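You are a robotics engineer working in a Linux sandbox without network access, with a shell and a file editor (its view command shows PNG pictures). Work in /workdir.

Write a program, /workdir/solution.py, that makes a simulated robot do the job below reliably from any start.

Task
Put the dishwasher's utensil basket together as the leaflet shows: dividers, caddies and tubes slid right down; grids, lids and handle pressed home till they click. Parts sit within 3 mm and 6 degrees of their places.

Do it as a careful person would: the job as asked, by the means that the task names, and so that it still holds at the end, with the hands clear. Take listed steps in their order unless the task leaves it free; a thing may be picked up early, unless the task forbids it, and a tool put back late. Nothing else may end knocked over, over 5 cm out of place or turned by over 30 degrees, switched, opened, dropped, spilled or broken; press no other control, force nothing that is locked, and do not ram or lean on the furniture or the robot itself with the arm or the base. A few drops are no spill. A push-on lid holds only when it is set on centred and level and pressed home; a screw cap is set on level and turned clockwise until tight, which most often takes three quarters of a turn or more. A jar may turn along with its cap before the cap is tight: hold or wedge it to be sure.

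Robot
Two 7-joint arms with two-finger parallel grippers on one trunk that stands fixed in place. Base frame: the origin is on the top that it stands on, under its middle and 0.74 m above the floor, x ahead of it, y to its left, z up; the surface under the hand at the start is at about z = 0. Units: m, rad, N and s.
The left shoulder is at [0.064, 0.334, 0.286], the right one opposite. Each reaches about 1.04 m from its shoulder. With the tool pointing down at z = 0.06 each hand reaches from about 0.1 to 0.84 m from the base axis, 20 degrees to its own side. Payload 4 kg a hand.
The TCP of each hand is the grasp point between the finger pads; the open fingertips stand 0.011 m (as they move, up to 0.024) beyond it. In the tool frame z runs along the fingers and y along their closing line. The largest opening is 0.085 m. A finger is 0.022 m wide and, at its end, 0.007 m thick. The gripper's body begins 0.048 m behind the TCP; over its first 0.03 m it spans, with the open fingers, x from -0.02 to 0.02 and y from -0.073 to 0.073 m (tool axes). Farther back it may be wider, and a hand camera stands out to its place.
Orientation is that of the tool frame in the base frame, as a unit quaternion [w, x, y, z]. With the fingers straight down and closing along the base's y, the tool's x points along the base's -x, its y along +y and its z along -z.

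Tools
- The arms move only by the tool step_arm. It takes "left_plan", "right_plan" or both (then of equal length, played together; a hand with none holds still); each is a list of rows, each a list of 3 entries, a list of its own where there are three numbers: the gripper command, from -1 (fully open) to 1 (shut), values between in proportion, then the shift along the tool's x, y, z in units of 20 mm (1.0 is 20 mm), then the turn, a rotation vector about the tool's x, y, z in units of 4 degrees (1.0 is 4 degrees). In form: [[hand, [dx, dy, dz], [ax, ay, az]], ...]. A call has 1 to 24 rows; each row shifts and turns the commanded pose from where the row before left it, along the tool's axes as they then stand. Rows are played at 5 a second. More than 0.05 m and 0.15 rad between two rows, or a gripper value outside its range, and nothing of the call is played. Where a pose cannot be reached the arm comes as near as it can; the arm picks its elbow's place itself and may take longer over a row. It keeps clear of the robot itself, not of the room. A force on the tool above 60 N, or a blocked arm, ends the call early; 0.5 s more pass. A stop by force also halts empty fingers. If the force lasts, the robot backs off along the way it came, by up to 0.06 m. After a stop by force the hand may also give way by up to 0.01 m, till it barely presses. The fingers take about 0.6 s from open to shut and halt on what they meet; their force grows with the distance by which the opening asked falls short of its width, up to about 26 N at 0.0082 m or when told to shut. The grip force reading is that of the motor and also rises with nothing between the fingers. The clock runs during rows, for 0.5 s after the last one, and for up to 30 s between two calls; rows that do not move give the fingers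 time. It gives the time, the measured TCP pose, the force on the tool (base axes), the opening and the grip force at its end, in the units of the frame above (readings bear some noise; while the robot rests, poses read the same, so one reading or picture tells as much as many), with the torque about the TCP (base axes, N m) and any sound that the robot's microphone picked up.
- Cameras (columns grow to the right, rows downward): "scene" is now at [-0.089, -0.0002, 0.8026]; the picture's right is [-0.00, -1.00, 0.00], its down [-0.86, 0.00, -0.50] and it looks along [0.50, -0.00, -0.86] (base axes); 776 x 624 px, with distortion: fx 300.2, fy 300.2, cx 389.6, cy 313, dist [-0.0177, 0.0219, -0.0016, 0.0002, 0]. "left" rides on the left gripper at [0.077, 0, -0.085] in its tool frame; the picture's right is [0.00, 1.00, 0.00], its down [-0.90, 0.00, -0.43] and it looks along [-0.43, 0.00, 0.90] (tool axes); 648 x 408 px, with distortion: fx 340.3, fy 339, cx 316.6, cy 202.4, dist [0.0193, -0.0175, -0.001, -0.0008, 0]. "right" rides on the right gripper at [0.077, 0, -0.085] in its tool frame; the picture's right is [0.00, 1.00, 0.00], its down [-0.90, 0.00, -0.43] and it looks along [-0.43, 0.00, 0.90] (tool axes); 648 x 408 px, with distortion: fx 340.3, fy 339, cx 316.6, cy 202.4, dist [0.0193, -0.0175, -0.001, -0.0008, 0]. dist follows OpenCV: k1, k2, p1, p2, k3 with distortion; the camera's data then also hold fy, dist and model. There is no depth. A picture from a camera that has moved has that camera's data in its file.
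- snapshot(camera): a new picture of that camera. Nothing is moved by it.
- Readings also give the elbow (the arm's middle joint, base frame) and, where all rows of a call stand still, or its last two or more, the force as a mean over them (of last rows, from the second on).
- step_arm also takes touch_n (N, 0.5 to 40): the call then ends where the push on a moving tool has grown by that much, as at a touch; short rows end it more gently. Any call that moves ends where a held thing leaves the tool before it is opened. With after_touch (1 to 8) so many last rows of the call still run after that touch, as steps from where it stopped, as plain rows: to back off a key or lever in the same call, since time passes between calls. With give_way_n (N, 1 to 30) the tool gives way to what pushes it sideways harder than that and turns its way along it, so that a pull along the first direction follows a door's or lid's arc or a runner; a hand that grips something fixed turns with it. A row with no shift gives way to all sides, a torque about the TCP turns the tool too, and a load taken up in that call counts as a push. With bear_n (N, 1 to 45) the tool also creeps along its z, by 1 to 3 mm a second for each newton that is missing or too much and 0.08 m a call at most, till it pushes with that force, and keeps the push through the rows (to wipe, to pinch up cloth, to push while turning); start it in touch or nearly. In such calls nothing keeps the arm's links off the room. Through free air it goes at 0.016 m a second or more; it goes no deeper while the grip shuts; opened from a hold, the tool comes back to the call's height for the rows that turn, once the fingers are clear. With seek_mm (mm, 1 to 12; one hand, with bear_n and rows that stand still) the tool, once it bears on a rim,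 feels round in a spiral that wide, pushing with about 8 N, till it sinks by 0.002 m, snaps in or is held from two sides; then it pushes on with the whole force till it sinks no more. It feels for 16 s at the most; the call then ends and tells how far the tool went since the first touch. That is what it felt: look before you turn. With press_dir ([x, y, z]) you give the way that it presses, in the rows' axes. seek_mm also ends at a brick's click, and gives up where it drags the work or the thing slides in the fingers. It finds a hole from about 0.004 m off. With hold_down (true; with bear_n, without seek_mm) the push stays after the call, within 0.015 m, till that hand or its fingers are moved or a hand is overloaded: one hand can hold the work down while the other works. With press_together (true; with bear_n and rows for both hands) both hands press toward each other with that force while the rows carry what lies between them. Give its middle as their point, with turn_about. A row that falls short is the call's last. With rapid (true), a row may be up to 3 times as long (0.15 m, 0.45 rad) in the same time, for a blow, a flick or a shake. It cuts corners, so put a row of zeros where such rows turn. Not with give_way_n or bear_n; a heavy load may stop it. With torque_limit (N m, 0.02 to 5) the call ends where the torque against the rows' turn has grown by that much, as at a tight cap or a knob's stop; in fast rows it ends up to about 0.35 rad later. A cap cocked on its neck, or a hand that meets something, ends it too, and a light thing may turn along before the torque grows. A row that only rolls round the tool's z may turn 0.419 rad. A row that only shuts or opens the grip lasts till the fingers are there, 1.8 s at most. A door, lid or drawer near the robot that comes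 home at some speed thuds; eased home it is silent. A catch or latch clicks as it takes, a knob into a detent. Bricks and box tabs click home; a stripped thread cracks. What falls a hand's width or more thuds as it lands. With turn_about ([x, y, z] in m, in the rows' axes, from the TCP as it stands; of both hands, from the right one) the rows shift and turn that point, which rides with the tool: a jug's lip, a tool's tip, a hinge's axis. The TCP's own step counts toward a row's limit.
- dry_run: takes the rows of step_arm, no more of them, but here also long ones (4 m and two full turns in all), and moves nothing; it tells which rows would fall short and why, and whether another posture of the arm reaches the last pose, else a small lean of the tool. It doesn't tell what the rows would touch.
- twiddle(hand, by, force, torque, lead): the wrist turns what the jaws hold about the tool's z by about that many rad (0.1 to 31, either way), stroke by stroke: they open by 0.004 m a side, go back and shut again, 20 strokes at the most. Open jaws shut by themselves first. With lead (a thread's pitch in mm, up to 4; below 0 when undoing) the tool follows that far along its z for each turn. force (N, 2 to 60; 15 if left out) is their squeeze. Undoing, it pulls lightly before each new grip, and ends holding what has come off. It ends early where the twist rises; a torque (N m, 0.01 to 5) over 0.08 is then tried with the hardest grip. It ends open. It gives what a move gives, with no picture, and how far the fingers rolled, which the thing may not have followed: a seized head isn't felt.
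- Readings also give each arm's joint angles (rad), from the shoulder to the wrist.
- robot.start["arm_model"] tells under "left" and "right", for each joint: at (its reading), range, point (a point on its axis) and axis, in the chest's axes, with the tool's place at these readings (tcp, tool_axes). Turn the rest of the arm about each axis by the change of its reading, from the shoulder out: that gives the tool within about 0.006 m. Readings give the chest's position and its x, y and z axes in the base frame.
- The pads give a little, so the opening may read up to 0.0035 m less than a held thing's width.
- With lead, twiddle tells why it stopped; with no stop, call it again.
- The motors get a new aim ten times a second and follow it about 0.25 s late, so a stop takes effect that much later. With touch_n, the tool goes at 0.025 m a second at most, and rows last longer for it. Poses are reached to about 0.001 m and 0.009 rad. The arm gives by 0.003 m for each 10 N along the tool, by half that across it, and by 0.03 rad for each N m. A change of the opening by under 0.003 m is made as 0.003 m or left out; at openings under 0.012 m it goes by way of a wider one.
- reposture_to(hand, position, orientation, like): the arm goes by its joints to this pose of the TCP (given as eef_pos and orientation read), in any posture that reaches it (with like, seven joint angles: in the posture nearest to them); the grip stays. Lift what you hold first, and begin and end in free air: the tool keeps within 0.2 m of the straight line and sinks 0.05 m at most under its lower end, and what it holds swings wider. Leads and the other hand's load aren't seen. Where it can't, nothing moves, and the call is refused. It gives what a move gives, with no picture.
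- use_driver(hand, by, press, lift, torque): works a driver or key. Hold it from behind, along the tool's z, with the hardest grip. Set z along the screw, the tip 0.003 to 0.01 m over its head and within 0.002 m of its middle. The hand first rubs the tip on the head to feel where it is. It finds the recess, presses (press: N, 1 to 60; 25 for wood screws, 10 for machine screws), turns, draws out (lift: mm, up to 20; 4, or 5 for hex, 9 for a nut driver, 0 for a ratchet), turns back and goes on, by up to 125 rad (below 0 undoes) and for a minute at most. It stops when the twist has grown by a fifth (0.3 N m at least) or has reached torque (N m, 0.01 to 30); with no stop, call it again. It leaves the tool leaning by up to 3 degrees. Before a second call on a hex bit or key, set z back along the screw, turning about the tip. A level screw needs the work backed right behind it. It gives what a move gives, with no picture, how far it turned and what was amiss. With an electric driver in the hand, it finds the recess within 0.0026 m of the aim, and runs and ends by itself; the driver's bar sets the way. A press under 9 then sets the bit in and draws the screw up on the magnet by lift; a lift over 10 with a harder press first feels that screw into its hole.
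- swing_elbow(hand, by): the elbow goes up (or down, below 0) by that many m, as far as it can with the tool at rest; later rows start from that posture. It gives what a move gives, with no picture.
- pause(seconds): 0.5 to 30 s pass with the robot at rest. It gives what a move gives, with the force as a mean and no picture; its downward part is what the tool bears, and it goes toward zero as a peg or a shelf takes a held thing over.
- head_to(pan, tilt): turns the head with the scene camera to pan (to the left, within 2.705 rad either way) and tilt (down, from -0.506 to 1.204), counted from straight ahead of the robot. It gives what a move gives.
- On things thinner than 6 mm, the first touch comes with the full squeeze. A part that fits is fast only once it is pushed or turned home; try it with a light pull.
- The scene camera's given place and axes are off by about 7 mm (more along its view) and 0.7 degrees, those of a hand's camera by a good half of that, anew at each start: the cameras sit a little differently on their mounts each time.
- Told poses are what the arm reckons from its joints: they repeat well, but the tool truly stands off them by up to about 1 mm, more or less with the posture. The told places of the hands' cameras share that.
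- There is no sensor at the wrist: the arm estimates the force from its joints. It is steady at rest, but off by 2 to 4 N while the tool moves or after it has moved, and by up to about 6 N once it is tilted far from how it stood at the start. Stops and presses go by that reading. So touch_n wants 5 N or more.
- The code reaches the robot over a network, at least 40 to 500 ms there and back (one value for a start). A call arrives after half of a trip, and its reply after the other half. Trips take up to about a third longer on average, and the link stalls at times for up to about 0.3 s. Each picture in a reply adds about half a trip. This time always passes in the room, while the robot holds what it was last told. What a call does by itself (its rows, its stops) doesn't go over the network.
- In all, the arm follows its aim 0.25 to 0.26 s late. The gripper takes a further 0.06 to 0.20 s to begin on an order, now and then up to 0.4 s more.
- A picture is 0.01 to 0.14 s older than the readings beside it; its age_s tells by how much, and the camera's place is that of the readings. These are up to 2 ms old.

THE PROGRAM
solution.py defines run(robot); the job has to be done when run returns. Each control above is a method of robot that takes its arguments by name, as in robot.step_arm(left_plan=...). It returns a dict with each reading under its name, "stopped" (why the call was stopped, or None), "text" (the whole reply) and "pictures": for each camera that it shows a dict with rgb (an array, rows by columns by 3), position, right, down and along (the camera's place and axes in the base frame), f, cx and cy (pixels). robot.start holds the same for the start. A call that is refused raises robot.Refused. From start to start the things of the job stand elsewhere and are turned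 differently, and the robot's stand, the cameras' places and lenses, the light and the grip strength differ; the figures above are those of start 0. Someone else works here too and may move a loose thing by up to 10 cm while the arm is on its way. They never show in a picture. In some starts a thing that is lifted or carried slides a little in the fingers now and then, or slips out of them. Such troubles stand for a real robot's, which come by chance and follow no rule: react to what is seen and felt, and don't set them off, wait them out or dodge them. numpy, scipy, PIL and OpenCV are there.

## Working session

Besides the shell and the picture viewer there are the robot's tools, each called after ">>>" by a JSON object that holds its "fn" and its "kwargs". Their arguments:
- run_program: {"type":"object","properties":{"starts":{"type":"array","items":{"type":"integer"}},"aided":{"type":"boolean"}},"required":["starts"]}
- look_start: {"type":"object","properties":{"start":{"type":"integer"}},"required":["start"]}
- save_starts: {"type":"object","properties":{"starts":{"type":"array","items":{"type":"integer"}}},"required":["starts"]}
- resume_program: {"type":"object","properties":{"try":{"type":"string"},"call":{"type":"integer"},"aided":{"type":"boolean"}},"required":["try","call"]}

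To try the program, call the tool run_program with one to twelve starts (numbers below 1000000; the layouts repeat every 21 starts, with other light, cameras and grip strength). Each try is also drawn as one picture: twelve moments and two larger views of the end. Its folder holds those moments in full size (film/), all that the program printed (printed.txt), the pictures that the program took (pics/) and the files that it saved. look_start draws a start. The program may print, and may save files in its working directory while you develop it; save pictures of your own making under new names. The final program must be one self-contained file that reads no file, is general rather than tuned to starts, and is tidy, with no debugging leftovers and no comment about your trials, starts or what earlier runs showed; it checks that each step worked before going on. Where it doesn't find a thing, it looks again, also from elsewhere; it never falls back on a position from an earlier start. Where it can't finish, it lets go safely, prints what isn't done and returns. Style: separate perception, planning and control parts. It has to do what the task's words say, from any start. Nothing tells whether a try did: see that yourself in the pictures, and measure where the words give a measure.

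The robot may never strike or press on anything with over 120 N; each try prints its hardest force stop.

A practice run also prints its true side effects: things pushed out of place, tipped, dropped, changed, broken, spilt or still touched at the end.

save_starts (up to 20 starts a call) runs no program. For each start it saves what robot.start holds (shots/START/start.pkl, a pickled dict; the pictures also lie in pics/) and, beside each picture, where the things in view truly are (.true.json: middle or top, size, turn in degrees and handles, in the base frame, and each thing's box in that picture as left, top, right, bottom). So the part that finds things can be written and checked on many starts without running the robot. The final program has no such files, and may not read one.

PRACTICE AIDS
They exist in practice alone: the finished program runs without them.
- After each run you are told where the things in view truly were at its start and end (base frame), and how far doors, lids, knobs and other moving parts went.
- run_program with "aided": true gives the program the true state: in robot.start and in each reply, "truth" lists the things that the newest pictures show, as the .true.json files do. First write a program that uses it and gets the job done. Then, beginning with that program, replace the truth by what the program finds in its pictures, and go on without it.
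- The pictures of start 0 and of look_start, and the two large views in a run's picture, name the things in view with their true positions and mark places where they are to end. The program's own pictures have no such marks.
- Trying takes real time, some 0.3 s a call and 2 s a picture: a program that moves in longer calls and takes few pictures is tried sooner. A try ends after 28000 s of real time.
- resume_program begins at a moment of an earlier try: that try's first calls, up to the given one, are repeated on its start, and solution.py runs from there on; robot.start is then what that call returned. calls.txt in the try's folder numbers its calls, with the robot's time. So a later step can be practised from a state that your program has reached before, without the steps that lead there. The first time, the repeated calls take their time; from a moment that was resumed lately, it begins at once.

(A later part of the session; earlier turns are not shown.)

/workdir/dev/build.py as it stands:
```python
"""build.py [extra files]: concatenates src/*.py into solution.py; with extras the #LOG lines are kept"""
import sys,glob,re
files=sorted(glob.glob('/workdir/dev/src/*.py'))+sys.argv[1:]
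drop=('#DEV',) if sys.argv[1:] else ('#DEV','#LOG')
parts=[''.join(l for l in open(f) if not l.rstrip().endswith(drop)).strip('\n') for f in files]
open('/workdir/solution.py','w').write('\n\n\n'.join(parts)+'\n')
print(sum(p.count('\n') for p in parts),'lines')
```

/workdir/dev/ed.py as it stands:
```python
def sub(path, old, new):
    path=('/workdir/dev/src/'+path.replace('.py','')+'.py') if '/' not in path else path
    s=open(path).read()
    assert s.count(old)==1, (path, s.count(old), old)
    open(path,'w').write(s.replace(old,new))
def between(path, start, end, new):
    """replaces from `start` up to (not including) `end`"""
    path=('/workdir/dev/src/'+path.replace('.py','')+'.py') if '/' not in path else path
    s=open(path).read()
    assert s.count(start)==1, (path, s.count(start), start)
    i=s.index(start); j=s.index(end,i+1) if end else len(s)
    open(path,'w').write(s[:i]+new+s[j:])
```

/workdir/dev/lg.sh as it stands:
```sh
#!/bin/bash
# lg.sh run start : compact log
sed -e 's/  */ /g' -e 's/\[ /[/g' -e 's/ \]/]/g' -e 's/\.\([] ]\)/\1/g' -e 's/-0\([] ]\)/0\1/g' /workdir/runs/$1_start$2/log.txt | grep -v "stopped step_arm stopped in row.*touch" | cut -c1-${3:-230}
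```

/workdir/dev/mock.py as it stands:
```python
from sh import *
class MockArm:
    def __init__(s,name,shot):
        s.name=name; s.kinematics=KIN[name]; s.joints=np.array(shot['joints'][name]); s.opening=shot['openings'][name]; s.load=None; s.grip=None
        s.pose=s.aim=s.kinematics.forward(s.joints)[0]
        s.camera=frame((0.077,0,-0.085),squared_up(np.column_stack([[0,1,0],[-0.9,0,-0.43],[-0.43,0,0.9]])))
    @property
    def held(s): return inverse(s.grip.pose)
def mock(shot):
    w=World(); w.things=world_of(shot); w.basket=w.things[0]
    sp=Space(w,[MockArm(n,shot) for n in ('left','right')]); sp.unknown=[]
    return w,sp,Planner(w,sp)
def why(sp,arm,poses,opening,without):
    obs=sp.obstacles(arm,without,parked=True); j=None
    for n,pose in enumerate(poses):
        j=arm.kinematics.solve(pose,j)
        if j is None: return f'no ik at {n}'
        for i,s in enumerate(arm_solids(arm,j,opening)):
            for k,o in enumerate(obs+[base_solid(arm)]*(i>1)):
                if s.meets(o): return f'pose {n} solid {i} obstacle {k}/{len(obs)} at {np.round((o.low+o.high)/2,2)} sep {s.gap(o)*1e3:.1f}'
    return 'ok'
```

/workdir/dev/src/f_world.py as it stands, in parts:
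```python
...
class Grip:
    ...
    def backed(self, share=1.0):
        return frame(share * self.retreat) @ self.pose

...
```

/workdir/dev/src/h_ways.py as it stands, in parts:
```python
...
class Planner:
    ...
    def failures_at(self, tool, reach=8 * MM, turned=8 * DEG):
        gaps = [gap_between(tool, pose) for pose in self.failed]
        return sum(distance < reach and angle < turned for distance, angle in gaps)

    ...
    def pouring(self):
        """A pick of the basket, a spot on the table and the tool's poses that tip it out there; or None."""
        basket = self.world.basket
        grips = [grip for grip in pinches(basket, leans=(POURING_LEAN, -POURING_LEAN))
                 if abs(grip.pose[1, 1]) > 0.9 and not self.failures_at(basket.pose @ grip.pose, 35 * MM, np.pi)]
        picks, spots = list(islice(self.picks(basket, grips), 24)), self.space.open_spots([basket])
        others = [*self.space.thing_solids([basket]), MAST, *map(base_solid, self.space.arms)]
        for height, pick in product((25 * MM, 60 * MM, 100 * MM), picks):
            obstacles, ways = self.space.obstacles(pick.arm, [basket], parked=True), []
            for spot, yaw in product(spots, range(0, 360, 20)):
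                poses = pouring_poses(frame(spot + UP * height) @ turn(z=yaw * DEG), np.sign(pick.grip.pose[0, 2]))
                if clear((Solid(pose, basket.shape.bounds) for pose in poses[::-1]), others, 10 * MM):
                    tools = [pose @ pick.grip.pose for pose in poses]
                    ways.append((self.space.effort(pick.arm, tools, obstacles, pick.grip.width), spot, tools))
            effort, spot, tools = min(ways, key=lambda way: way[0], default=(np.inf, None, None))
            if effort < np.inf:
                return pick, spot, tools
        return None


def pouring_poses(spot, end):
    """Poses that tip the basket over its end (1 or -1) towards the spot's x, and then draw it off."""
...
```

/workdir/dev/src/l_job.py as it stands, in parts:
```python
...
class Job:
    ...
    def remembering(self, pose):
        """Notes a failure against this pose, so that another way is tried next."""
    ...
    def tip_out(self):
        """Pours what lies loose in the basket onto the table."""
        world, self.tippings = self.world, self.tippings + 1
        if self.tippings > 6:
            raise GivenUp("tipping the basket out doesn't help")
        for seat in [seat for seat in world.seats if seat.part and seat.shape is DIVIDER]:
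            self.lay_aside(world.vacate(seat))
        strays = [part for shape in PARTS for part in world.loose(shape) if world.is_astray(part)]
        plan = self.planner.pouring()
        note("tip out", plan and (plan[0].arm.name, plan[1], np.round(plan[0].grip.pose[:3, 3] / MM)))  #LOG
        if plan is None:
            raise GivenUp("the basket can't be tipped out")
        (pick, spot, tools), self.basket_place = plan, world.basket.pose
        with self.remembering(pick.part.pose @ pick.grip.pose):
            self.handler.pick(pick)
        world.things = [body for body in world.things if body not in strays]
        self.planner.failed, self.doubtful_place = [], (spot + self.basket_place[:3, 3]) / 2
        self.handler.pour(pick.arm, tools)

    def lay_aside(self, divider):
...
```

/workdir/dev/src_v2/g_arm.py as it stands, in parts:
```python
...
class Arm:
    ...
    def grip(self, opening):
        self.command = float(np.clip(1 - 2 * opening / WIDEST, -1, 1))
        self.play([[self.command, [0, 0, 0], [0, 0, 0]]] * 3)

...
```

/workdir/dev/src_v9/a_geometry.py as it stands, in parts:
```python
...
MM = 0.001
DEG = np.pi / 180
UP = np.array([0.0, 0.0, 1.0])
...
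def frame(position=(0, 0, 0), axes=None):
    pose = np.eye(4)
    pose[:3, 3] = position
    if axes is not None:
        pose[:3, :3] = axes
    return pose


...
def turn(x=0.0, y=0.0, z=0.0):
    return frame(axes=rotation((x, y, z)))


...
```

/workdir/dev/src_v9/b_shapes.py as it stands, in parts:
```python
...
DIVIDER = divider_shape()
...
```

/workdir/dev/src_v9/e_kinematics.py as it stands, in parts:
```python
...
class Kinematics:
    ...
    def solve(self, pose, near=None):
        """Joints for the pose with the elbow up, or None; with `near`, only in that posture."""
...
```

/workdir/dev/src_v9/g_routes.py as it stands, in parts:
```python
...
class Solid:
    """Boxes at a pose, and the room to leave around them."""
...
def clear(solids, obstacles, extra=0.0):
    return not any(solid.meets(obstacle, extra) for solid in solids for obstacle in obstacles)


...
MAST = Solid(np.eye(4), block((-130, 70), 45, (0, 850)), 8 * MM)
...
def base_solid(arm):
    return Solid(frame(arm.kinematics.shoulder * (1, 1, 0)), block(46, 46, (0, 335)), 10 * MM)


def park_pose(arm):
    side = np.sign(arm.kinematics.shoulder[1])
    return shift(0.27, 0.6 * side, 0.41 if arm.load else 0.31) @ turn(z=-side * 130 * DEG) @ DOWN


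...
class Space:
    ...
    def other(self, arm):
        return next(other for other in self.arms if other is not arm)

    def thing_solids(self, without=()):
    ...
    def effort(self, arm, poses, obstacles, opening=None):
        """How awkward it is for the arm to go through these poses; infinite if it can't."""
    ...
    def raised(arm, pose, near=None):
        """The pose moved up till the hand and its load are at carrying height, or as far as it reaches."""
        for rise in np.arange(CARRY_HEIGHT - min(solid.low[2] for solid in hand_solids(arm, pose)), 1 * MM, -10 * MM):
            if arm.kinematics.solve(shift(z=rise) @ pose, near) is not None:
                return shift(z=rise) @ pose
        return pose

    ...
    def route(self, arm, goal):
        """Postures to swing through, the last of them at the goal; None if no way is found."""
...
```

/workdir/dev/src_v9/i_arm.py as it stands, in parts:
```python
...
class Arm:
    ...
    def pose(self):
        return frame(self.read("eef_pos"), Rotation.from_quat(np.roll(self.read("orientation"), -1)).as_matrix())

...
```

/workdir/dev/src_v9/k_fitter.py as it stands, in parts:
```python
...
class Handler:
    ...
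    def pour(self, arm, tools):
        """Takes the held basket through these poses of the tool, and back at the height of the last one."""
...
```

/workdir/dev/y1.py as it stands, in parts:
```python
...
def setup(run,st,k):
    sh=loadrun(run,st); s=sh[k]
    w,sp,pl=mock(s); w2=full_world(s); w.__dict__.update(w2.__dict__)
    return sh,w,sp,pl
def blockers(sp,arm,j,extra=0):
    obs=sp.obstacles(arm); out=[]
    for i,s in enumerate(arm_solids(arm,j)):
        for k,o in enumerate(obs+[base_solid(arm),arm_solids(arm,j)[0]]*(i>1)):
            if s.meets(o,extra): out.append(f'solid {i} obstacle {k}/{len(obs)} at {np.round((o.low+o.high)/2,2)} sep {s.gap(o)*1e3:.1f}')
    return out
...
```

```bash
cd /workdir/dev; cp -r src src_v10; grep -E "TROUBLE|GIVEN|tip out|drag|Traceback|==|->|INJECT|slide|by holes|missed" ../runs/038_start5/log.txt | cut -c1-150; for s in 3 4 6 9 13; do echo "-- $s"; grep -E "TROUBLE|GIVEN|tip out|drag|Traceback" ../runs/038_start$s/log.txt | cut -c1-120; done
```

```text
 167.5 c56 p17 slide basket left [  0. -40.   0.   0.   0.   0.]
 230.0 c69 p19 == divider left from [0.399 0.47  0.053] seat lean 0 cost 0.0
 255.5 c80 p20   -> seat [0.052 0.    0.004] 0 0.0
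 288.4 c96 p24 INJECT at in
 288.4 c98 p24 INJECT divider [0.415 0.15  0.192]
 293.5 c99 p24 TROUBLE the divider slipped out of the fingers
 323.0 c112 p28   by holes 0.8 [0.447 0.138 0.103] 0 truth[1.1, 0.1, 1.5, 76.0] tilt 90
 323.0 c112 p28 == divider left from [0.447 0.138 0.103] PINCH83 lean 0 cost 3.0
 355.8 c121 p29   -> HANDOVER [0.359 0.028 0.231] 100 -1.4
 392.2 c137 p32   -> seat [0.052 0.    0.004] 0 0.0
 454.6 c165 p40 == divider left from [0.394 0.395 0.052] seat lean 0 cost 0.0
 483.5 c176 p41   -> seat [-0.052  0.     0.004] 0 0.0
 517.0 c189 p43 INJECT at rim
 517.0 c191 p43 INJECT divider [0.475 0.113 0.16 ]
 521.9 c192 p43 TROUBLE the divider slipped out of the fingers
 558.7 c205 p47   by holes 0.76 [0.441 0.103 0.036] 1 truth[1.9, 0.7, 1.4, 0.0] tilt 51
 558.7 c205 p47 == divider left from [0.448 0.045 0.052] seat lean 0 cost 0.0
 673.5 c240 p53   by holes 0.92 [0.269 0.024 0.003] 0 truth[0.2, -1.1, 1.0, -3.9] tilt 90
 673.5 c240 p53 tip out ('right', array([0.21, 0.18, 0.  ]), array([  6., -42.,  98.]))
 708.6 c250 p54 TROUBLE the right arm finds no way to its goal
 749.3 c264 p58   -> LAY False False False
 822.4 c287 p63   by holes 0.68 [0.435 0.154 0.037] 1 truth[1.8, 0.3, 1.5, -0.4] tilt 51
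 822.4 c287 p63 tip out ('right', array([0.21, 0.18, 0.  ]), array([  6., -42.,  98.]))
 875.3 c298 p64 TROUBLE the right arm finds no way to its goal
 913.4 c311 p68   -> LAY False False False
 992.7 c335 p73   by holes 0.76 [0.436 0.156 0.036] 1 truth[1.9, -0.2, 1.2, -0.9] tilt 51
 992.7 c335 p73 tip out ('right', array([0.21, 0.18, 0.  ]), array([  6., -42.,  98.]))
1043.1 c346 p74 TROUBLE the right arm finds no way to its goal
1079.4 c359 p78   -> LAY False False False
1161.8 c383 p83   by holes 0.71 [0.437 0.157 0.036] 1 truth[1.8, 0.4, 1.3, -1.1] tilt 51
1161.8 c383 p83 tip out ('right', array([0.21, 0.18, 0.  ]), array([  6., -42.,  98.]))
1210.2 c394 p84 TROUBLE the right arm finds no way to its goal
1247.0 c408 p88   -> LAY False False False
1326.1 c432 p93   by holes 0.68 [0.438 0.158 0.036] 1 truth[1.0, 0.4, 1.2, -0.3] tilt 51
1326.1 c432 p93 tip out ('right', array([0.21, 0.18, 0.  ]), array([  6., -42.,  98.]))
1375.2 c443 p94 TROUBLE the right arm finds no way to its goal
1415.6 c457 p98   -> LAY False False False
1490.6 c481 p103   by holes 0.65 [0.439 0.159 0.036] 0 truth[1.7, 0.4, 1.3, 0.0] tilt 51
1490.6 c481 p103   by holes 0.65 [0.439 0.159 0.036] 0 truth[1.7, 0.4, 1.3, 0.0] tilt 51
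1490.6 c481 p103   by holes 0.65 [0.439 0.159 0.036] 0 truth[1.7, 0.4, 1.3, -0.0] tilt 51
1490.6 c481 p103   by holes 0.45 [0.428 0.159 0.043] 7 truth[-8.8, 0.1, 7.6, -3.5] tilt 51
1578.1 c507 p111   by holes 0.56 [0.438 0.153 0.039] 1 truth[1.2, -5.7, 4.5, 0.2] tilt 51
1578.1 c507 p111   by holes 0.81 [0.27  0.022 0.007] 1 truth[1.1, -3.4, 4.6, 46.2] tilt 90
1578.1 c507 p111 tip out ('right', array([0.24, 0.18, 0.  ]), array([  6., -42.,  98.]))
1736.2 c561 p124   by holes 0.87 [0.231 0.135 0.002] 0 truth[0.3, 0.3, 0.4, -49.4] tilt 90
1736.2 c561 p124   -> LAY False False False
1809.7 c585 p129 == divider left from [0.269 0.025 0.002] PINCH83 lean 1 cost 3.0
1843.1 c595 p130   -> HANDOVER [0.359 0.028 0.231] 100 -1.4
1877.4 c611 p133   -> seat [0.052 0.    0.004] 0 0.0
1933.5 c634 p139 TROUBLE the divider isn't home
2033.8 c671 p147 == divider left from [0.231 0.136 0.001] PINCH83 lean 1 cost 3.9
2062.6 c681 p148   -> HANDOVER [0.359 0.028 0.231] 100 -1.4
2101.3 c698 p151   -> seat [-0.052  0.     0.004] 0 0.0
-- 3
 316.1 c126 p29 TROUBLE the divider slipped out of the fingers
 390.4 c151 p34 TROUBLE the fingers didn't close on the divider
 462.4 c175 p39 TROUBLE the fingers didn't close on the divider
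 564.7 c215 p49 drag left [ 0.336 -0.032  0.011] [-0.05   0.087  0.   ] 0.0
-- 4
 229.5 c91 p24 TROUBLE the divider slipped out of the fingers
 286.5 c110 p29 TROUBLE the divider isn't as it was
 290.1 c113 p30 TROUBLE the divider isn't as it was
 290.1 c113 p30 tip out ('right', array([0.27, 0.06, 0.  ]), array([  6., -42.,  98.]))
 515.6 c201 p49 TROUBLE the fingers didn't close on the divider
 683.9 c292 p69 TROUBLE the divider slipped out of the fingers
 739.5 c316 p74 TROUBLE the fingers didn't close on the divider
-- 6
 292.3 c136 p36 TROUBLE the divider slipped out of the fingers
 408.0 c182 p46 tip out ('left', array([0.15, 0.12, 0.  ]), array([-58., -42.,  98.]))
 687.8 c312 p76 drag left [0.104 0.095 0.002] [ 0.145 -0.039  0.   ] 1.4
-- 9
 259.6 c109 p25 TROUBLE the divider slipped out of the fingers
 426.9 c198 p47 TROUBLE the divider slipped out of the fingers
-- 13
 267.5 c106 p26 TROUBLE the divider slipped out of the fingers
 297.2 c119 p30 tip out ('right', array([0.27, 0.06, 0.  ]), array([  6., -42.,  98.]))
 648.1 c280 p63 TROUBLE the divider slipped out of the fingers
```

```bash
cd /workdir/dev; ./lg.sh 038 5 260 | awk '$1>670 && $1<880' | grep -v recheck; ./lg.sh 038 5 200 | awk '$1>1870 && $1<2040' | grep -v recheck
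```

```text
 673.5 c240 p53 follow basket 0.79 [0.4 -0.8 0 0 0 -0.3] truth[1.0, -0.6, -0.0, -0.4] tilt 0
 673.5 c240 p53 by holes 0.92 [0.269 0.024 0.003] 0 truth[0.2, -1.1, 1.0, -3.9] tilt 90
 673.5 c240 p53 world basket(437,95,50|-82) leaflet(590,51,133|-0) caddy(248,365,38|-86) caddy(257,451,38|50) tube(456,-192,44|-178) spoon grid(370,-153,18|-90) spoon grid(245,-229,18|-90) fork grid(244,-308,18|-90) fork grid(144,-151,13|-16) tray(340,-229,5|-
 673.5 c240 p53 tip out ('right', array([0.21, 0.18, 0]), array([6., -42., 98]))
 705.2 c248 p54 gripped 0.0067 [-0.1 -0.1 -0.2 0.1 0 -0.1]
 708.6 c250 p54 route right None
 708.6 c250 p54 TROUBLE the right arm finds no way to its goal
 749.3 c264 p58 seated? divider 0.0 truth[-37.0, 44.7, 96.7, 47.0] tilt 66
 749.3 c264 p58 seated? divider 0.0 truth[6.1, -6.6, 17.1, 47.0] tilt 66
 749.3 c264 p58 world basket(219,-599,375|130) leaflet(590,51,133|-0) caddy(248,365,38|-85) caddy(257,451,38|50) tube(456,-191,44|-178) spoon grid(370,-153,18|-90) spoon grid(245,-229,18|-90) fork grid(245,-308,17|-90) fork grid(144,-151,13|-16) tray(340,-229,
 749.3 c264 p58 -> LAY False False False
 749.3 c264 p58 basket back [0 0 0 0 0 0]
 822.4 c287 p63 follow basket 0.65 [0.5 1.1 -0.1 0 0 -0.7] truth[1.1, -0.0, -0.1, -0.2] tilt 0
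 822.4 c287 p63 by holes 0.68 [0.435 0.154 0.037] 1 truth[1.8, 0.3, 1.5, -0.4] tilt 51
 822.4 c287 p63 world basket(437,97,50|-83) leaflet(590,51,133|-0) caddy(248,365,38|-85) caddy(257,451,38|50) tube(457,-191,44|-177) spoon grid(370,-152,17|-90) spoon grid(246,-229,18|-91) fork grid(245,-308,17|-90) fork grid(144,-151,13|-16) tray(340,-228,4|-
 822.4 c287 p63 tip out ('right', array([0.21, 0.18, 0]), array([6., -42., 98]))
 871.9 c296 p64 gripped 0.0067 [0.4 -0.4 0.1 -0.1 0.1 0]
 875.3 c298 p64 route right None
 875.3 c298 p64 TROUBLE the right arm finds no way to its goal
1873.9 c609 p133 gripped 0.0029 [-0.6 0.2 -0.2 0.1 0 0.1]
1877.4 c611 p133 -> seat [0.052 0 0.004] 0 0.0
1884.6 c612 p133 refused it found no way there; nothing moved
1898.4 c615 p133 watcher [0.46 0.19 0.27]
1901.8 c619 p135 work [0.72 0.7] held [-1 0.4 -0.3 0 0 -0.2] host [-0.1 -0.5 0 0 0 -0.1]
1908.8 c624 p137 work [0.71 0.68] held [-0.1 0.5 0.1 0 0.1 -0.2] host [0.5 0.1 0 0 0 0]
1908.8 c624 p137 miss [0.4 0.2 -0.5 0.2 -0.2 0]
1918.0 c626 p137 entry None [-0.5 -1 86.1 0 0.1 0.3]
1926.5 c628 p137 down 0.5 [-0.2 -2.7 0.7]
1933.5 c634 p139 seat 0.35 [-0.2 -0.1 -0.1 -0.3 -0.1 0.1] truth[1.1, 0.5, -0.1, -0.4] tilt 0
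1933.5 c634 p139 TROUBLE the divider isn't home
1969.5 c647 p143 follow basket 0.71 [-0.4 -0.3 -0.1 0 0 0.1] truth[1.0, -0.4, -0.1, -0.4] tilt 0
1969.5 c647 p143 world basket(438,103,50|-86) leaflet(590,51,133|-0) caddy(248,364,39|-86) caddy(257,452,38|50) tube(457,-190,44|-179) spoon grid(371,-151,18|-90) spoon grid(246,-229,18|-90) fork grid
1999.9 c657 p143 pressed on False -0.9
2033.8 c671 p147 seat 0.52 [0 -0.4 -0.1 0.1 0.1 0.1] truth[0.5, 0.0, -0.2, -0.3] tilt 0
2033.8 c671 p147 == divider left from [0.231 0.136 0.001] PINCH83 lean 1 cost 3.9
```

```bash
cd /workdir/dev; cat > y8.py <<'E'
from y1 import *
sh,w,sp,pl=setup(38,5,54)
print([ (b.shape.name,np.round(b.middle,2)) for b in w.things if b.shape is DIVIDER])
pick,spot,tools=pl.pouring(); arm=pick.arm; print(arm.name,spot)
o=sp.other(arm); print(o.joints, o.kinematics.solve(park_pose(o)))
arm.load,arm.grip,arm.opening=w.basket,pick.grip,0.0067
arm.joints=arm.kinematics.solve(sp.raised(arm,w.basket.pose@pick.grip.pose)); print(' lifted',arm.joints, blockers(sp,arm,arm.joints))
goal=sp.raised(arm,tools[0]); j=arm.kinematics.solve(goal)
print(' goal',goal[:3,3],tools[0][:3,3],j,j is not None and blockers(sp,arm,j,-2*MM)); t=time.time()
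for k in range(5): print(' route',sp.route(arm,goal) is not None,time.time()-t)
for s in np.linspace(0,1,11): print(round(s,1),blockers(sp,arm,arm.joints+s*(j-arm.joints),8*MM))
E
python3 y8.py
```

```text
[('divider', array([0.44, 0.1 , 0.04])), ('divider', array([0.27, 0.02, 0.  ]))]
right [0.21 0.18 0.  ]
[-0.9   0.1   0.01  1.75  0.    1.3   0.04] [-0.91  0.09  0.    1.75  0.    1.3   0.04]
 lifted [ 0.45  0.48 -0.    1.89 -1.21  0.89  2.13] []
 goal [0.24 0.26 0.29] [0.24 0.26 0.29] [ 1.28  0.81 -0.    0.68 -0.    1.65 -2.68] ['solid 3 obstacle 3/23 at [0.07 0.35 0.5 ] sep 0.8']
 route False 0.0029287338256835938
 route False 0.005749940872192383
 route False 0.008513212203979492
 route False 0.011304140090942383
 route False 0.014087677001953125
0.0 []
0.1 []
0.2 []
0.3 []
0.4 []
0.5 []
0.6 []
0.7 []
0.8 ['solid 3 obstacle 2/23 at [0.06 0.33 0.17] sep 15.7', 'solid 3 obstacle 3/23 at [0.07 0.35 0.5 ] sep 27.5']
0.9 ['solid 3 obstacle 2/23 at [0.06 0.33 0.17] sep -6.8', 'solid 3 obstacle 3/23 at [0.07 0.35 0.5 ] sep -12.0']
1.0 ['solid 3 obstacle 3/23 at [0.07 0.35 0.5 ] sep 0.8']
```

```bash
cd /workdir/dev; cat > /tmp/e.py <<'E'
import sys; sys.path.insert(0,'/workdir/dev')
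from ed import *
between('h_ways','''        others = [*self.space.thing_solids([basket]), MAST, *map(base_solid, self.space.arms)]
''','''            effort, spot, tools = min(''','''        for height, pick in product((25 * MM, 60 * MM, 100 * MM), picks):
            obstacles, ways = self.space.obstacles(pick.arm, [basket], parked=True), []
            around = [*obstacles, base_solid(pick.arm)]
            for spot, yaw in product(spots, range(0, 360, 20)):
                poses = pouring_poses(frame(spot + UP * height) @ turn(z=yaw * DEG), np.sign(pick.grip.pose[0, 2]))
                tools = [pose @ pick.grip.pose for pose in poses]
                if (clear((Solid(pose, basket.shape.bounds) for pose in poses[::-1]), around, 10 * MM)
                        and not self.failures_at(tools[0], 60 * MM, 30 * DEG)):
                    ways.append((self.space.effort(pick.arm, tools, obstacles, pick.grip.width), spot, tools))
''')
sub('l_job','''        self.planner.failed, self.doubtful_place = [], (spot + self.basket_place[:3, 3]) / 2
        self.handler.pour(pick.arm, tools)
''','''        self.doubtful_place = (spot + self.basket_place[:3, 3]) / 2
        with self.remembering(tools[0]):
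            self.handler.pour(pick.arm, tools)
        self.planner.failed = []
''')
E
python3 /tmp/e.py; python3 y8.py | head -12; cat > y9.py <<'E'
from y1 import *
import glob,re
# for each layout: pouring plan and the routes to it
for run,st in [(36,s) for s in (100,101,102,103,105,106)]+[(38,s) for s in (3,4,6,9,13)]+[(37,s) for s in (2,8,10,14,18)]:
    sh,w,sp,pl=setup(run,st,20)
    t=time.time(); plan=pl.pouring()
    if not plan: print(run,st,'NO PLAN'); continue
    pick,spot,tools=plan; arm=pick.arm
    for a in sp.arms: a.joints=a.kinematics.solve(park_pose(a)); a.pose=a.aim=park_pose(a)
    r0=sp.route(arm,sp.raised(arm,w.basket.pose@pick.grip.backed()))
    arm.load,arm.grip,arm.opening=w.basket,pick.grip,0.0067
    arm.joints=arm.kinematics.solve(sp.raised(arm,w.basket.pose@pick.grip.pose))
    r1=sp.route(arm,sp.raised(arm,tools[0]))
    arm.joints=arm.kinematics.solve(tools[0]); r2=sp.route(arm,park_pose(arm)); r3=sp.route(arm,sp.raised(arm,w.basket.pose@pick.grip.pose))
    print(run,st,arm.name,spot,[r and len(r) for r in (r0,r1,r2,r3)],round(time.time()-t,1))
E
python3 y9.py
```

```text
[('divider', array([0.44, 0.1 , 0.04])), ('divider', array([0.27, 0.02, 0.  ]))]
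right [0.27 0.18 0.  ]
[-0.9   0.1   0.01  1.75  0.    1.3   0.04] [-0.91  0.09  0.    1.75  0.    1.3   0.04]
 lifted [ 0.45  0.48 -0.    1.89 -1.21  0.89  2.13] []
 goal [0.3  0.26 0.29] [0.3  0.26 0.29] [ 1.19  0.89 -0.    0.52 -0.    1.73 -2.59] []
 route True 0.14884066581726074
 route True 1.2525219917297363
 route True 1.3765490055084229
 route True 1.5114109516143799
 route True 1.6712234020233154
0.0 []
0.1 []
36 100 left [0.3  0.06 0.  ] [1, 1, 2, 1] 6.8
36 101 right [0.27 0.03 0.  ] [1, 1, 2, 1] 3.2
36 102 left [0.27 0.06 0.  ] [2, 2, 2, None] 4.6
36 103 right [0.24 0.06 0.  ] [1, 2, 2, None] 3.8
36 105 right [0.27 0.06 0.  ] [2, 1, 2, 1] 11.1
36 106 right [0.27 0.03 0.  ] [1, 1, 2, None] 10.6
38 3 right [0.27 0.06 0.  ] [1, 1, 2, 1] 3.6
38 4 right [0.24 0.06 0.  ] [1, 2, 3, None] 4.0
38 6 right [0.27 0.03 0.  ] [1, 2, 2, None] 4.4
38 9 right [0.3  0.06 0.  ] [1, 1, 2, 1] 13.9
38 13 right [0.27 0.06 0.  ] [1, 1, 2, 1] 3.7
37 2 right [0.3  0.06 0.  ] [2, 2, 2, None] 13.4
37 8 right [0.27 0.06 0.  ] [1, 1, 2, None] 3.5
37 10 right [0.3  0.06 0.  ] [1, 1, 2, 1] 10.8
37 14 left [0.3  0.06 0.  ] [2, 1, 2, 1] 8.2
37 18 left [0.27 0.06 0.  ] [2, 1, 2, 1] 8.4
```

```bash
cd /workdir/dev; cat > y9.py <<'E'
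from y1 import *
for run,st in [(36,s) for s in (102,103,106)]+[(38,s) for s in (4,6)]+[(37,s) for s in (2,8)]:
    sh,w,sp,pl=setup(run,st,20)
    t=time.time(); plan=pl.pouring()
    pick,spot,tools=plan; arm=pick.arm
    for a in sp.arms: a.joints=a.kinematics.solve(park_pose(a)); a.pose=a.aim=park_pose(a)
    arm.load,arm.grip,arm.opening=w.basket,pick.grip,0.0067
    goal=sp.raised(arm,w.basket.pose@pick.grip.pose); j=arm.kinematics.solve(goal)
    print(run,st,arm.name,goal[:3,3],j,blockers(sp,arm,j,-2*MM))
    arm.joints=arm.kinematics.solve(tools[0]); print('   start',arm.joints,blockers(sp,arm,arm.joints,-2*MM),[sp.route(arm,goal) is not None for _ in range(4)])
E
python3 y9.py
```

```text
36 102 left [0.42 0.19 0.23] [-0.25  0.44  0.    1.97 -0.87  1.25  2.41] ['solid 3 obstacle 19/24 at [0.45 0.08 0.19] sep -60.5']
   start [ 1.11  0.31  0.    1.53  0.    1.31 -2.16] [] [False, False, False, False]
36 103 right [0.4  0.07 0.23] [ 0.43  0.46 -0.    1.94 -1.23  0.88 -0.99] ['solid 2 obstacle 19/24 at [0.44 0.08 0.19] sep -14.4', 'solid 3 obstacle 19/24 at [0.44 0.08 0.19] sep -57.9']
   start [ 1.33  0.49 -0.    1.25 -0.    1.4   1.12] [] [False, False, False, False]
36 106 right [0.41 0.   0.23] [ 0.27  0.38 -0.    2.09 -1.28  0.87  2.24] ['solid 2 obstacle 19/24 at [0.45 0.   0.19] sep -14.4', 'solid 3 obstacle 19/24 at [0.45 0.   0.19] sep -57.9']
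   start [ 1.12  0.53 -0.    1.06  0.    1.55 -2.51] [] [False, False, False, False]
38 4 right [0.39 0.08 0.23] [ 0.48  0.42 -0.    2.01 -1.35  0.77 -0.98] ['solid 2 obstacle 19/24 at [0.43 0.09 0.19] sep -14.4', 'solid 3 obstacle 19/24 at [0.43 0.09 0.19] sep -57.9']
   start [ 1.33  0.49 -0.    1.25 -0.    1.4   1.12] [] [False, False, False, False]
38 6 right [0.42 0.07 0.23] [ 0.41  0.46 -0.    1.93 -1.26  0.84 -1.01] ['solid 2 obstacle 18/23 at [0.46 0.08 0.19] sep -12.5', 'solid 3 obstacle 18/23 at [0.46 0.08 0.19] sep -58.0']
   start [ 1.25  0.44 -0.    1.33 -0.    1.37  1.19] [] [False, False, False, False]
37 2 right [0.44 0.02 0.23] [ 0.45  0.32 -0.    2.19 -1.76  0.52  2.28] ['solid 3 obstacle 18/23 at [0.44 0.1  0.19] sep -59.1']
   start [ 1.22  0.32 -0.    1.5  -0.    1.32 -1.91] [] [False, False, False, False]
37 8 right [0.41 0.1  0.23] [ 0.52  0.45 -0.    1.95 -1.36  0.73  2.1 ] ['solid 2 obstacle 19/24 at [0.45 0.11 0.19] sep -11.9', 'solid 3 obstacle 19/24 at [0.45 0.11 0.19] sep -57.1']
   start [ 1.27  0.51 -0.    1.22  0.    1.42 -1.97] [] [False, False, False, False]
```

```bash
cd /workdir/dev; python3 build.py exp/log.py; cp -r src src_v11
```

```text
3019 lines
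```

>>> {"fn": "run_program", "kwargs": {"starts": [107,108,109,110,111,112], "aided": true}}

```text
start 107: the program ran to its end; ended at 1153 s after 588 calls; force stops 0; side effects: none; picture: runs/039_start107/film.png
truly, at the start (base frame, m): utensil basket middle [0.416, 0.052, 0.05], turned 66.0 degrees; basket divider middle [0.424, 0.438, 0.052], turned -91.0 degrees; chopstick tube middle [0.456, -0.19, 0.044], turned -180.0 degrees; basket divider middle [0.423, 0.363, 0.052], turned -91.0 degrees; side caddy middle [0.274, 0.31, 0.039], turned -1.0 degrees; chopstick tube middle [0.456, -0.27, 0.044], turned -180.0 degrees; caddy lid middle [0.36, -0.23, 0.017], turned -90.0 degrees; fork grid middle [0.186, -0.162, 0.017], turned 79.0 degrees; spoon grid middle [0.245, -0.23, 0.017], turned -90.0 degrees; caddy lid middle [0.36, -0.308, 0.017], turned -90.0 degrees; fork grid middle [0.245, -0.308, 0.017], turned -90.0 degrees; spoon grid middle [0.37, -0.152, 0.017], turned -90.0 degrees; basket handle middle [0.422, 0.287, 0.082], turned -91.0 degrees; utensil basket leaflet middle [0.64, 0.085, 0.133], turned -90.0 degrees; grid tray middle [0.34, -0.23, 0.006], turned -90.0 degrees; divider tray middle [0.363, 0.364, 0.012], turned -91.0 degrees
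truly, at the end (base frame, m): utensil basket middle [0.417, 0.055, 0.05], turned 65.0 degrees; basket divider middle [0.392, 0.009, 0.052], turned -115.0 degrees; side caddy middle [0.469, 0.174, 0.035], turned 65.0 degrees; chopstick tube middle [0.491, 0.077, 0.04], turned -25.0 degrees; basket divider middle [0.436, 0.103, 0.052], turned -115.0 degrees; side caddy middle [0.358, -0.063, 0.035], turned -115.0 degrees; chopstick tube middle [0.447, -0.017, 0.04], turned -25.0 degrees; caddy lid middle [0.471, 0.178, 0.075], turned -115.0 degrees; fork grid middle [0.38, -0.014, 0.105], turned -115.0 degrees; spoon grid middle [0.402, 0.033, 0.105], turned 65.0 degrees; caddy lid middle [0.356, -0.066, 0.075], turned 65.0 degrees; fork grid middle [0.446, 0.127, 0.105], turned 65.0 degrees; spoon grid middle [0.424, 0.08, 0.105], turned -115.0 degrees; basket handle middle [0.413, 0.056, 0.082], turned -115.0 degrees; checked napkin middle [0.13, -0.569, 0.017], its own corners [[0.077, -0.566, 0.025], [0.139, -0.657, 0.003], [0.106, -0.611, 0.032], [0.07, -0.458, 0.003]], 19% lying open; divider tray middle [0.363, 0.364, 0.012], turned -91.0 degrees
The basket is put together.

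start 108: the program ran to its end; ended at 1255 s after 659 calls; force stops 0; side effects: none; picture: runs/039_start108/film.png
truly, at the start (base frame, m): utensil basket middle [0.427, 0.164, 0.05], turned -79.0 degrees; basket divider middle [0.388, 0.52, 0.052], turned -89.0 degrees; side caddy middle [0.29, 0.625, 0.035], turned -34.0 degrees; chopstick tube middle [0.456, -0.14, 0.044], turned -180.0 degrees; basket divider middle [0.389, 0.445, 0.052], turned -89.0 degrees; side caddy middle [0.224, 0.37, 0.039], turned 143.0 degrees; chopstick tube middle [0.456, -0.22, 0.044], turned -180.0 degrees; caddy lid middle [0.36, -0.18, 0.017], turned -90.0 degrees; fork grid middle [0.245, -0.102, 0.017], turned -90.0 degrees; spoon grid middle [0.245, -0.18, 0.017], turned -90.0 degrees; caddy lid middle [0.36, -0.258, 0.017], turned -90.0 degrees; fork grid middle [0.245, -0.258, 0.017], turned -90.0 degrees; spoon grid middle [0.37, -0.102, 0.017], turned -90.0 degrees; basket handle middle [0.391, 0.369, 0.082], turned -89.0 degrees; grid tray middle [0.34, -0.18, 0.006], turned -90.0 degrees; utensil basket leaflet middle [0.637, 0.152, 0.133], turned -92.0 degrees
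truly, at the end (base frame, m): utensil basket middle [0.431, 0.155, 0.05], turned -79.0 degrees; basket divider middle [0.425, 0.206, 0.052], turned 101.0 degrees; side caddy middle [0.459, 0.027, 0.035], turned -80.0 degrees; chopstick tube middle [0.364, 0.195, 0.04], turned -169.0 degrees; basket divider middle [0.444, 0.105, 0.052], turned -79.0 degrees; side caddy middle [0.409, 0.284, 0.035], turned 101.0 degrees; chopstick tube middle [0.384, 0.093, 0.04], turned -169.0 degrees; caddy lid middle [0.46, 0.023, 0.075], turned 100.0 degrees; fork grid middle [0.45, 0.079, 0.105], turned -79.0 degrees; spoon grid middle [0.429, 0.181, 0.105], turned 101.0 degrees; caddy lid middle [0.408, 0.287, 0.075], turned -79.0 degrees; fork grid middle [0.419, 0.232, 0.105], turned -79.0 degrees; spoon grid middle [0.44, 0.13, 0.105], turned -79.0 degrees; basket handle middle [0.435, 0.156, 0.082], turned -79.0 degrees; checked napkin middle [0.13, -0.519, 0.017], its own corners [[0.077, -0.516, 0.025], [0.139, -0.607, 0.003], [0.106, -0.561, 0.032], [0.07, -0.408, 0.003]], 19% lying open; divider tray middle [0.329, 0.444, 0.012], turned -89.0 degrees
The basket is put together.

start 109: the program ran to its end; ended at 1253 s after 659 calls; force stops 0; side effects: none; picture: runs/039_start109/film.png
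truly, at the start (base frame, m): utensil basket middle [0.428, 0.142, 0.05], turned -89.0 degrees; basket divider middle [0.402, 0.513, 0.052], turned -86.0 degrees; side caddy middle [0.29, 0.507, 0.039], turned 127.0 degrees; chopstick tube middle [0.456, -0.14, 0.044], turned -180.0 degrees; basket divider middle [0.407, 0.438, 0.052], turned -86.0 degrees; side caddy middle [0.325, 0.359, 0.039], turned -80.0 degrees; chopstick tube middle [0.456, -0.22, 0.044], turned -180.0 degrees; caddy lid middle [0.36, -0.18, 0.017], turned -90.0 degrees; fork grid middle [0.177, -0.102, 0.017], turned -74.0 degrees; spoon grid middle [0.245, -0.18, 0.017], turned -90.0 degrees; caddy lid middle [0.36, -0.258, 0.017], turned -90.0 degrees; fork grid middle [0.245, -0.258, 0.017], turned -90.0 degrees; spoon grid middle [0.37, -0.102, 0.017], turned -90.0 degrees; basket handle middle [0.413, 0.362, 0.082], turned -86.0 degrees; utensil basket leaflet middle [0.64, 0.239, 0.133], turned -90.0 degrees; grid tray middle [0.34, -0.18, 0.006], turned -90.0 degrees
truly, at the end (base frame, m): utensil basket middle [0.426, 0.143, 0.05], turned -89.0 degrees; basket divider middle [0.429, 0.195, 0.052], turned -89.0 degrees; side caddy middle [0.431, 0.012, 0.035], turned -89.0 degrees; chopstick tube middle [0.369, 0.09, 0.04], turned -179.0 degrees; basket divider middle [0.43, 0.091, 0.052], turned 91.0 degrees; side caddy middle [0.427, 0.273, 0.035], turned 91.0 degrees; chopstick tube middle [0.367, 0.194, 0.04], turned -179.0 degrees; caddy lid middle [0.427, 0.277, 0.075], turned 91.0 degrees; fork grid middle [0.428, 0.221, 0.105], turned 91.0 degrees; spoon grid middle [0.429, 0.169, 0.105], turned 91.0 degrees; caddy lid middle [0.431, 0.008, 0.075], turned 91.0 degrees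; fork grid middle [0.431, 0.065, 0.105], turned -89.0 degrees; spoon grid middle [0.43, 0.117, 0.105], turned 91.0 degrees; basket handle middle [0.43, 0.143, 0.082], turned 91.0 degrees; checked napkin middle [0.13, -0.519, 0.017], its own corners [[0.077, -0.516, 0.025], [0.139, -0.607, 0.003], [0.106, -0.561, 0.032], [0.07, -0.408, 0.003]], 19% lying open; divider tray middle [0.348, 0.434, 0.012], turned -86.0 degrees
The basket is put together.

start 110: the program ran to its end; ended at 1431 s after 715 calls; force stops 0; side effects: none; picture: runs/039_start110/film.png
truly, at the start (base frame, m): utensil basket middle [0.436, 0.136, 0.05], turned -82.0 degrees; basket divider middle [0.398, 0.47, 0.052], turned -93.0 degrees; side caddy middle [0.256, 0.45, 0.039], turned 50.0 degrees; chopstick tube middle [0.456, -0.19, 0.044], turned -180.0 degrees; basket divider middle [0.394, 0.395, 0.052], turned -93.0 degrees; side caddy middle [0.247, 0.364, 0.039], turned -85.0 degrees; chopstick tube middle [0.456, -0.27, 0.044], turned -180.0 degrees; caddy lid middle [0.36, -0.23, 0.017], turned -90.0 degrees; fork grid middle [0.143, -0.153, 0.013], turned 164.0 degrees; spoon grid middle [0.245, -0.23, 0.017], turned -90.0 degrees; caddy lid middle [0.36, -0.308, 0.017], turned -90.0 degrees; fork grid middle [0.245, -0.308, 0.017], turned -90.0 degrees; spoon grid middle [0.37, -0.152, 0.017], turned -90.0 degrees; basket handle middle [0.389, 0.319, 0.082], turned -93.0 degrees; grid tray middle [0.34, -0.23, 0.006], turned -90.0 degrees; utensil basket leaflet middle [0.612, 0.052, 0.133], turned -90.0 degrees
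truly, at the end (base frame, m): utensil basket middle [0.432, 0.102, 0.05], turned -79.0 degrees; basket divider middle [0.445, 0.051, 0.052], turned -79.0 degrees; side caddy middle [0.411, 0.231, 0.035], turned 101.0 degrees; chopstick tube middle [0.386, 0.04, 0.04], turned -169.0 degrees; basket divider middle [0.425, 0.154, 0.052], turned 101.0 degrees; side caddy middle [0.461, -0.026, 0.035], turned -79.0 degrees; chopstick tube middle [0.366, 0.142, 0.04], turned -169.0 degrees; caddy lid middle [0.461, -0.029, 0.075], turned 101.0 degrees; fork grid middle [0.421, 0.179, 0.105], turned -79.0 degrees; spoon grid middle [0.431, 0.128, 0.105], turned -79.0 degrees; caddy lid middle [0.41, 0.235, 0.075], turned -79.0 degrees; fork grid middle [0.45, 0.026, 0.105], turned 101.0 degrees; spoon grid middle [0.44, 0.077, 0.105], turned 101.0 degrees; basket handle middle [0.435, 0.102, 0.082], turned 101.0 degrees; checked napkin middle [0.13, -0.569, 0.017], its own corners [[0.077, -0.566, 0.025], [0.139, -0.657, 0.003], [0.106, -0.611, 0.032], [0.07, -0.458, 0.003]], 19% lying open; divider tray middle [0.334, 0.398, 0.012], turned -93.0 degrees
The basket is put together.

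start 111: the program ran to its end; ended at 1620 s after 776 calls; force stops 0; side effects: none; picture: runs/039_start111/film.png
truly, at the start (base frame, m): utensil basket middle [0.457, 0.126, 0.05], turned -88.0 degrees; basket divider middle [0.417, 0.51, 0.052], turned -95.0 degrees; side caddy middle [0.268, 0.503, 0.039], turned -5.0 degrees; chopstick tube middle [0.456, -0.14, 0.044], turned -180.0 degrees; basket divider middle [0.411, 0.436, 0.052], turned -95.0 degrees; side caddy middle [0.225, 0.387, 0.039], turned 71.0 degrees; chopstick tube middle [0.456, -0.22, 0.044], turned -180.0 degrees; caddy lid middle [0.36, -0.18, 0.017], turned -90.0 degrees; fork grid middle [0.245, -0.102, 0.017], turned -90.0 degrees; spoon grid middle [0.245, -0.18, 0.017], turned -90.0 degrees; caddy lid middle [0.36, -0.258, 0.017], turned -90.0 degrees; fork grid middle [0.245, -0.258, 0.017], turned -90.0 degrees; spoon grid middle [0.37, -0.102, 0.017], turned -90.0 degrees; basket handle middle [0.405, 0.36, 0.082], turned -95.0 degrees; utensil basket leaflet middle [0.64, 0.135, 0.133], turned -90.0 degrees; grid tray middle [0.34, -0.18, 0.006], turned -90.0 degrees
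truly, at the end (base frame, m): utensil basket middle [0.457, 0.127, 0.05], turned -89.0 degrees; basket divider middle [0.462, 0.075, 0.052], turned 91.0 degrees; side caddy middle [0.464, -0.004, 0.035], turned -89.0 degrees; chopstick tube middle [0.401, 0.073, 0.04], turned -179.0 degrees; basket divider middle [0.459, 0.179, 0.052], turned -89.0 degrees; side caddy middle [0.458, 0.258, 0.035], turned 91.0 degrees; chopstick tube middle [0.399, 0.177, 0.04], turned -178.0 degrees; caddy lid middle [0.464, -0.007, 0.075], turned -89.0 degrees; fork grid middle [0.462, 0.049, 0.105], turned -89.0 degrees; spoon grid middle [0.46, 0.153, 0.105], turned 91.0 degrees; caddy lid middle [0.458, 0.261, 0.075], turned 91.0 degrees; fork grid middle [0.459, 0.205, 0.105], turned -89.0 degrees; spoon grid middle [0.461, 0.101, 0.105], turned 91.0 degrees; basket handle middle [0.461, 0.127, 0.082], turned -89.0 degrees; checked napkin middle [0.13, -0.519, 0.017], its own corners [[0.077, -0.516, 0.025], [0.139, -0.607, 0.003], [0.106, -0.561, 0.032], [0.07, -0.408, 0.003]], 19% lying open; divider tray middle [0.352, 0.441, 0.012], turned -95.0 degrees
The basket is put together.

start 112: the program ran to its end; ended at 1224 s after 612 calls; force stops 0; side effects: none; picture: runs/039_start112/film.png
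truly, at the start (base frame, m): utensil basket middle [0.445, 0.104, 0.05], turned -91.0 degrees; basket divider middle [0.407, 0.522, 0.052], turned -95.0 degrees; side caddy middle [0.23, 0.541, 0.039], turned -154.0 degrees; chopstick tube middle [0.441, -0.202, 0.044], turned 172.0 degrees; basket divider middle [0.4, 0.447, 0.052], turned -95.0 degrees; side caddy middle [0.248, 0.378, 0.039], turned 16.0 degrees; chopstick tube middle [0.43, -0.281, 0.044], turned 172.0 degrees; caddy lid middle [0.341, -0.228, 0.017], turned -98.0 degrees; fork grid middle [0.253, -0.158, 0.017], turned 0.0 degrees; spoon grid middle [0.145, -0.208, 0.016], turned -96.0 degrees; caddy lid middle [0.33, -0.305, 0.017], turned -98.0 degrees; fork grid middle [0.216, -0.289, 0.017], turned -98.0 degrees; spoon grid middle [0.362, -0.152, 0.017], turned -98.0 degrees; basket handle middle [0.393, 0.371, 0.082], turned -95.0 degrees; utensil basket leaflet middle [0.631, 0.199, 0.133], turned -93.0 degrees; grid tray middle [0.321, -0.225, 0.006], turned -98.0 degrees
truly, at the end (base frame, m): utensil basket middle [0.448, 0.103, 0.05], turned -92.0 degrees; basket divider middle [0.453, 0.155, 0.052], turned 88.0 degrees; side caddy middle [0.448, -0.028, 0.035], turned -92.0 degrees; chopstick tube middle [0.388, 0.052, 0.04], turned 178.0 degrees; basket divider middle [0.45, 0.05, 0.052], turned 88.0 degrees; side caddy middle [0.455, 0.233, 0.035], turned 88.0 degrees; chopstick tube middle [0.391, 0.157, 0.04], turned 178.0 degrees; caddy lid middle [0.448, -0.032, 0.075], turned 88.0 degrees; fork grid middle [0.449, 0.025, 0.105], turned -92.0 degrees; spoon grid middle [0.452, 0.129, 0.105], turned 88.0 degrees; caddy lid middle [0.455, 0.237, 0.075], turned 88.0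 degrees; fork grid middle [0.454, 0.181, 0.105], turned -92.0 degrees; spoon grid middle [0.451, 0.077, 0.105], turned 88.0 degrees; basket handle middle [0.451, 0.103, 0.082], turned -92.0 degrees; checked napkin middle [0.13, -0.519, 0.017], its own corners [[0.077, -0.516, 0.025], [0.139, -0.607, 0.003], [0.106, -0.561, 0.032], [0.07, -0.408, 0.003]], 19% lying open; divider tray middle [0.34, 0.452, 0.012], turned -95.0 degrees
The basket is put together.
```

```bash
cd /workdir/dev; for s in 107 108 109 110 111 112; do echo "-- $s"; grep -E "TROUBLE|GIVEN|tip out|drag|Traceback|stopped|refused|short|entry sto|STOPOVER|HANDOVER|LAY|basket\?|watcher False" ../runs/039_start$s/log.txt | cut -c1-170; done
```

```text
-- 107
 913.5 c457 p101    short right step_arm [ 0.1  0.2  3.8  0.1 -0.2 -0. ] [ 0.88  0.85  0.04  1.26 -0.11  0.83 -2.8 ] 
-- 108
 411.0 c186 p46    short right step_arm [ 0.1  0.1  3.8  0.  -0.2 -0. ] [ 0.86  0.83 -0.03  1.18  0.02  1.13  0.88] 
 502.1 c232 p55    short right step_arm [-0.2  0.3  3.8  0.  -0.2 -0.1] [ 0.85  0.8  -0.    1.24 -0.2   0.97  1.02] 
 780.1 c386 p85   -> STOPOVER [0.27 0.06 0.  ] 90 0.0
-- 109
 420.4 c192 p47 TROUBLE the spoon grid isn't as it was
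 764.8 c399 p92   -> STOPOVER [0.24 0.03 0.  ] 0 0.0
-- 110
 841.2 c394 p91   -> STOPOVER [0.27 0.03 0.  ] 0 0.0
1135.9 c544 p125    short right step_arm [ 0.1  0.5  3.9 -0.2 -0.   0.1] [ 0.94  0.92  0.02  1.1  -0.2   0.98 -2.22] 
-- 111
 378.6 c165 p42    short right step_arm [ 0.2  0.1  3.8 -0.1 -0.2  0.1] [ 0.79  0.81 -0.04  1.22  0.02  1.1   0.77] 
 407.2 c183 p45 TROUBLE the spoon grid isn't as it was
 468.5 c214 p52    short right step_arm [-0.1 -0.1  3.8 -0.   0.  -0.1] [ 0.76  0.79 -0.05  1.28 -0.16  0.92  0.89] 
 714.3 c365 p82   -> STOPOVER [0.27 0.06 0.  ] 90 0.0
 725.2 c367 p82    stopped reposture_to stopped (left hand): the held thing left the tool; the commanded pose is now the measured one [ 0.  -1.8  1.8]
 725.2 c367 p82 TROUBLE the caddy slipped out of the fingers
 814.5 c390 p87   -> STOPOVER [0.24 0.06 0.  ] 45 0.0
 847.9 c397 p88    short right step_arm [ 4.7  1.3  4.8  0.3 -1.  -0.1] [ 0.28  1.26 -0.09  1.74 -1.07  1.45  2.99] 
 849.7 c398 p88    stopped step_arm stopped in row 6 (right hand): the arm was blocked (forearm on something outside); the commanded pose is now the measured one [-1.   3
 872.6 c412 p90 TROUBLE the caddy isn't where it was
1151.2 c524 p118    short right step_arm [ 0.   0.3  3.6 -0.2  0.3 -0.2] [ 0.66  0.71 -0.04  1.51  0.04  0.94  0.88] 
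1240.8 c573 p128    short right step_arm [-0.1  0.1  3.8 -0.2 -0.2 -0. ] [ 0.86  0.93 -0.01  1.13 -0.34  0.81 -2.21] 
1241.8 c574 p128    short right step_arm [-0.1  0.1  5.8 -0.1 -0.2 -0. ] [ 0.86  0.93 -0.01  1.13 -0.34  0.81 -2.21] 
1276.1 c594 p131 TROUBLE the tube isn't as it was
1297.2 c602 p132 TROUBLE the tube isn't as it was
1321.4 c612 p133    short right step_arm [ 2.1  1.2  2.7  0.2 -0.3  0.2] [ 0.28  0.71 -0.02  1.83  0.01  0.6  -1.12] 
1322.6 c613 p133   -> STOPOVER [0.24 0.06 0.  ] 45 0.2
1449.1 c679 p147   -> HANDOVER [ 0.372 -0.031  0.247] 3 -0.4
1496.3 c699 p151 refused it found no way there; nothing moved
-- 112
 988.9 c479 p109    short right step_arm [0.1 0.4 3.9 0.1 0.1 0.1] [ 0.9   0.96  0.01  1.03 -0.17  0.99 -2.42] 
```

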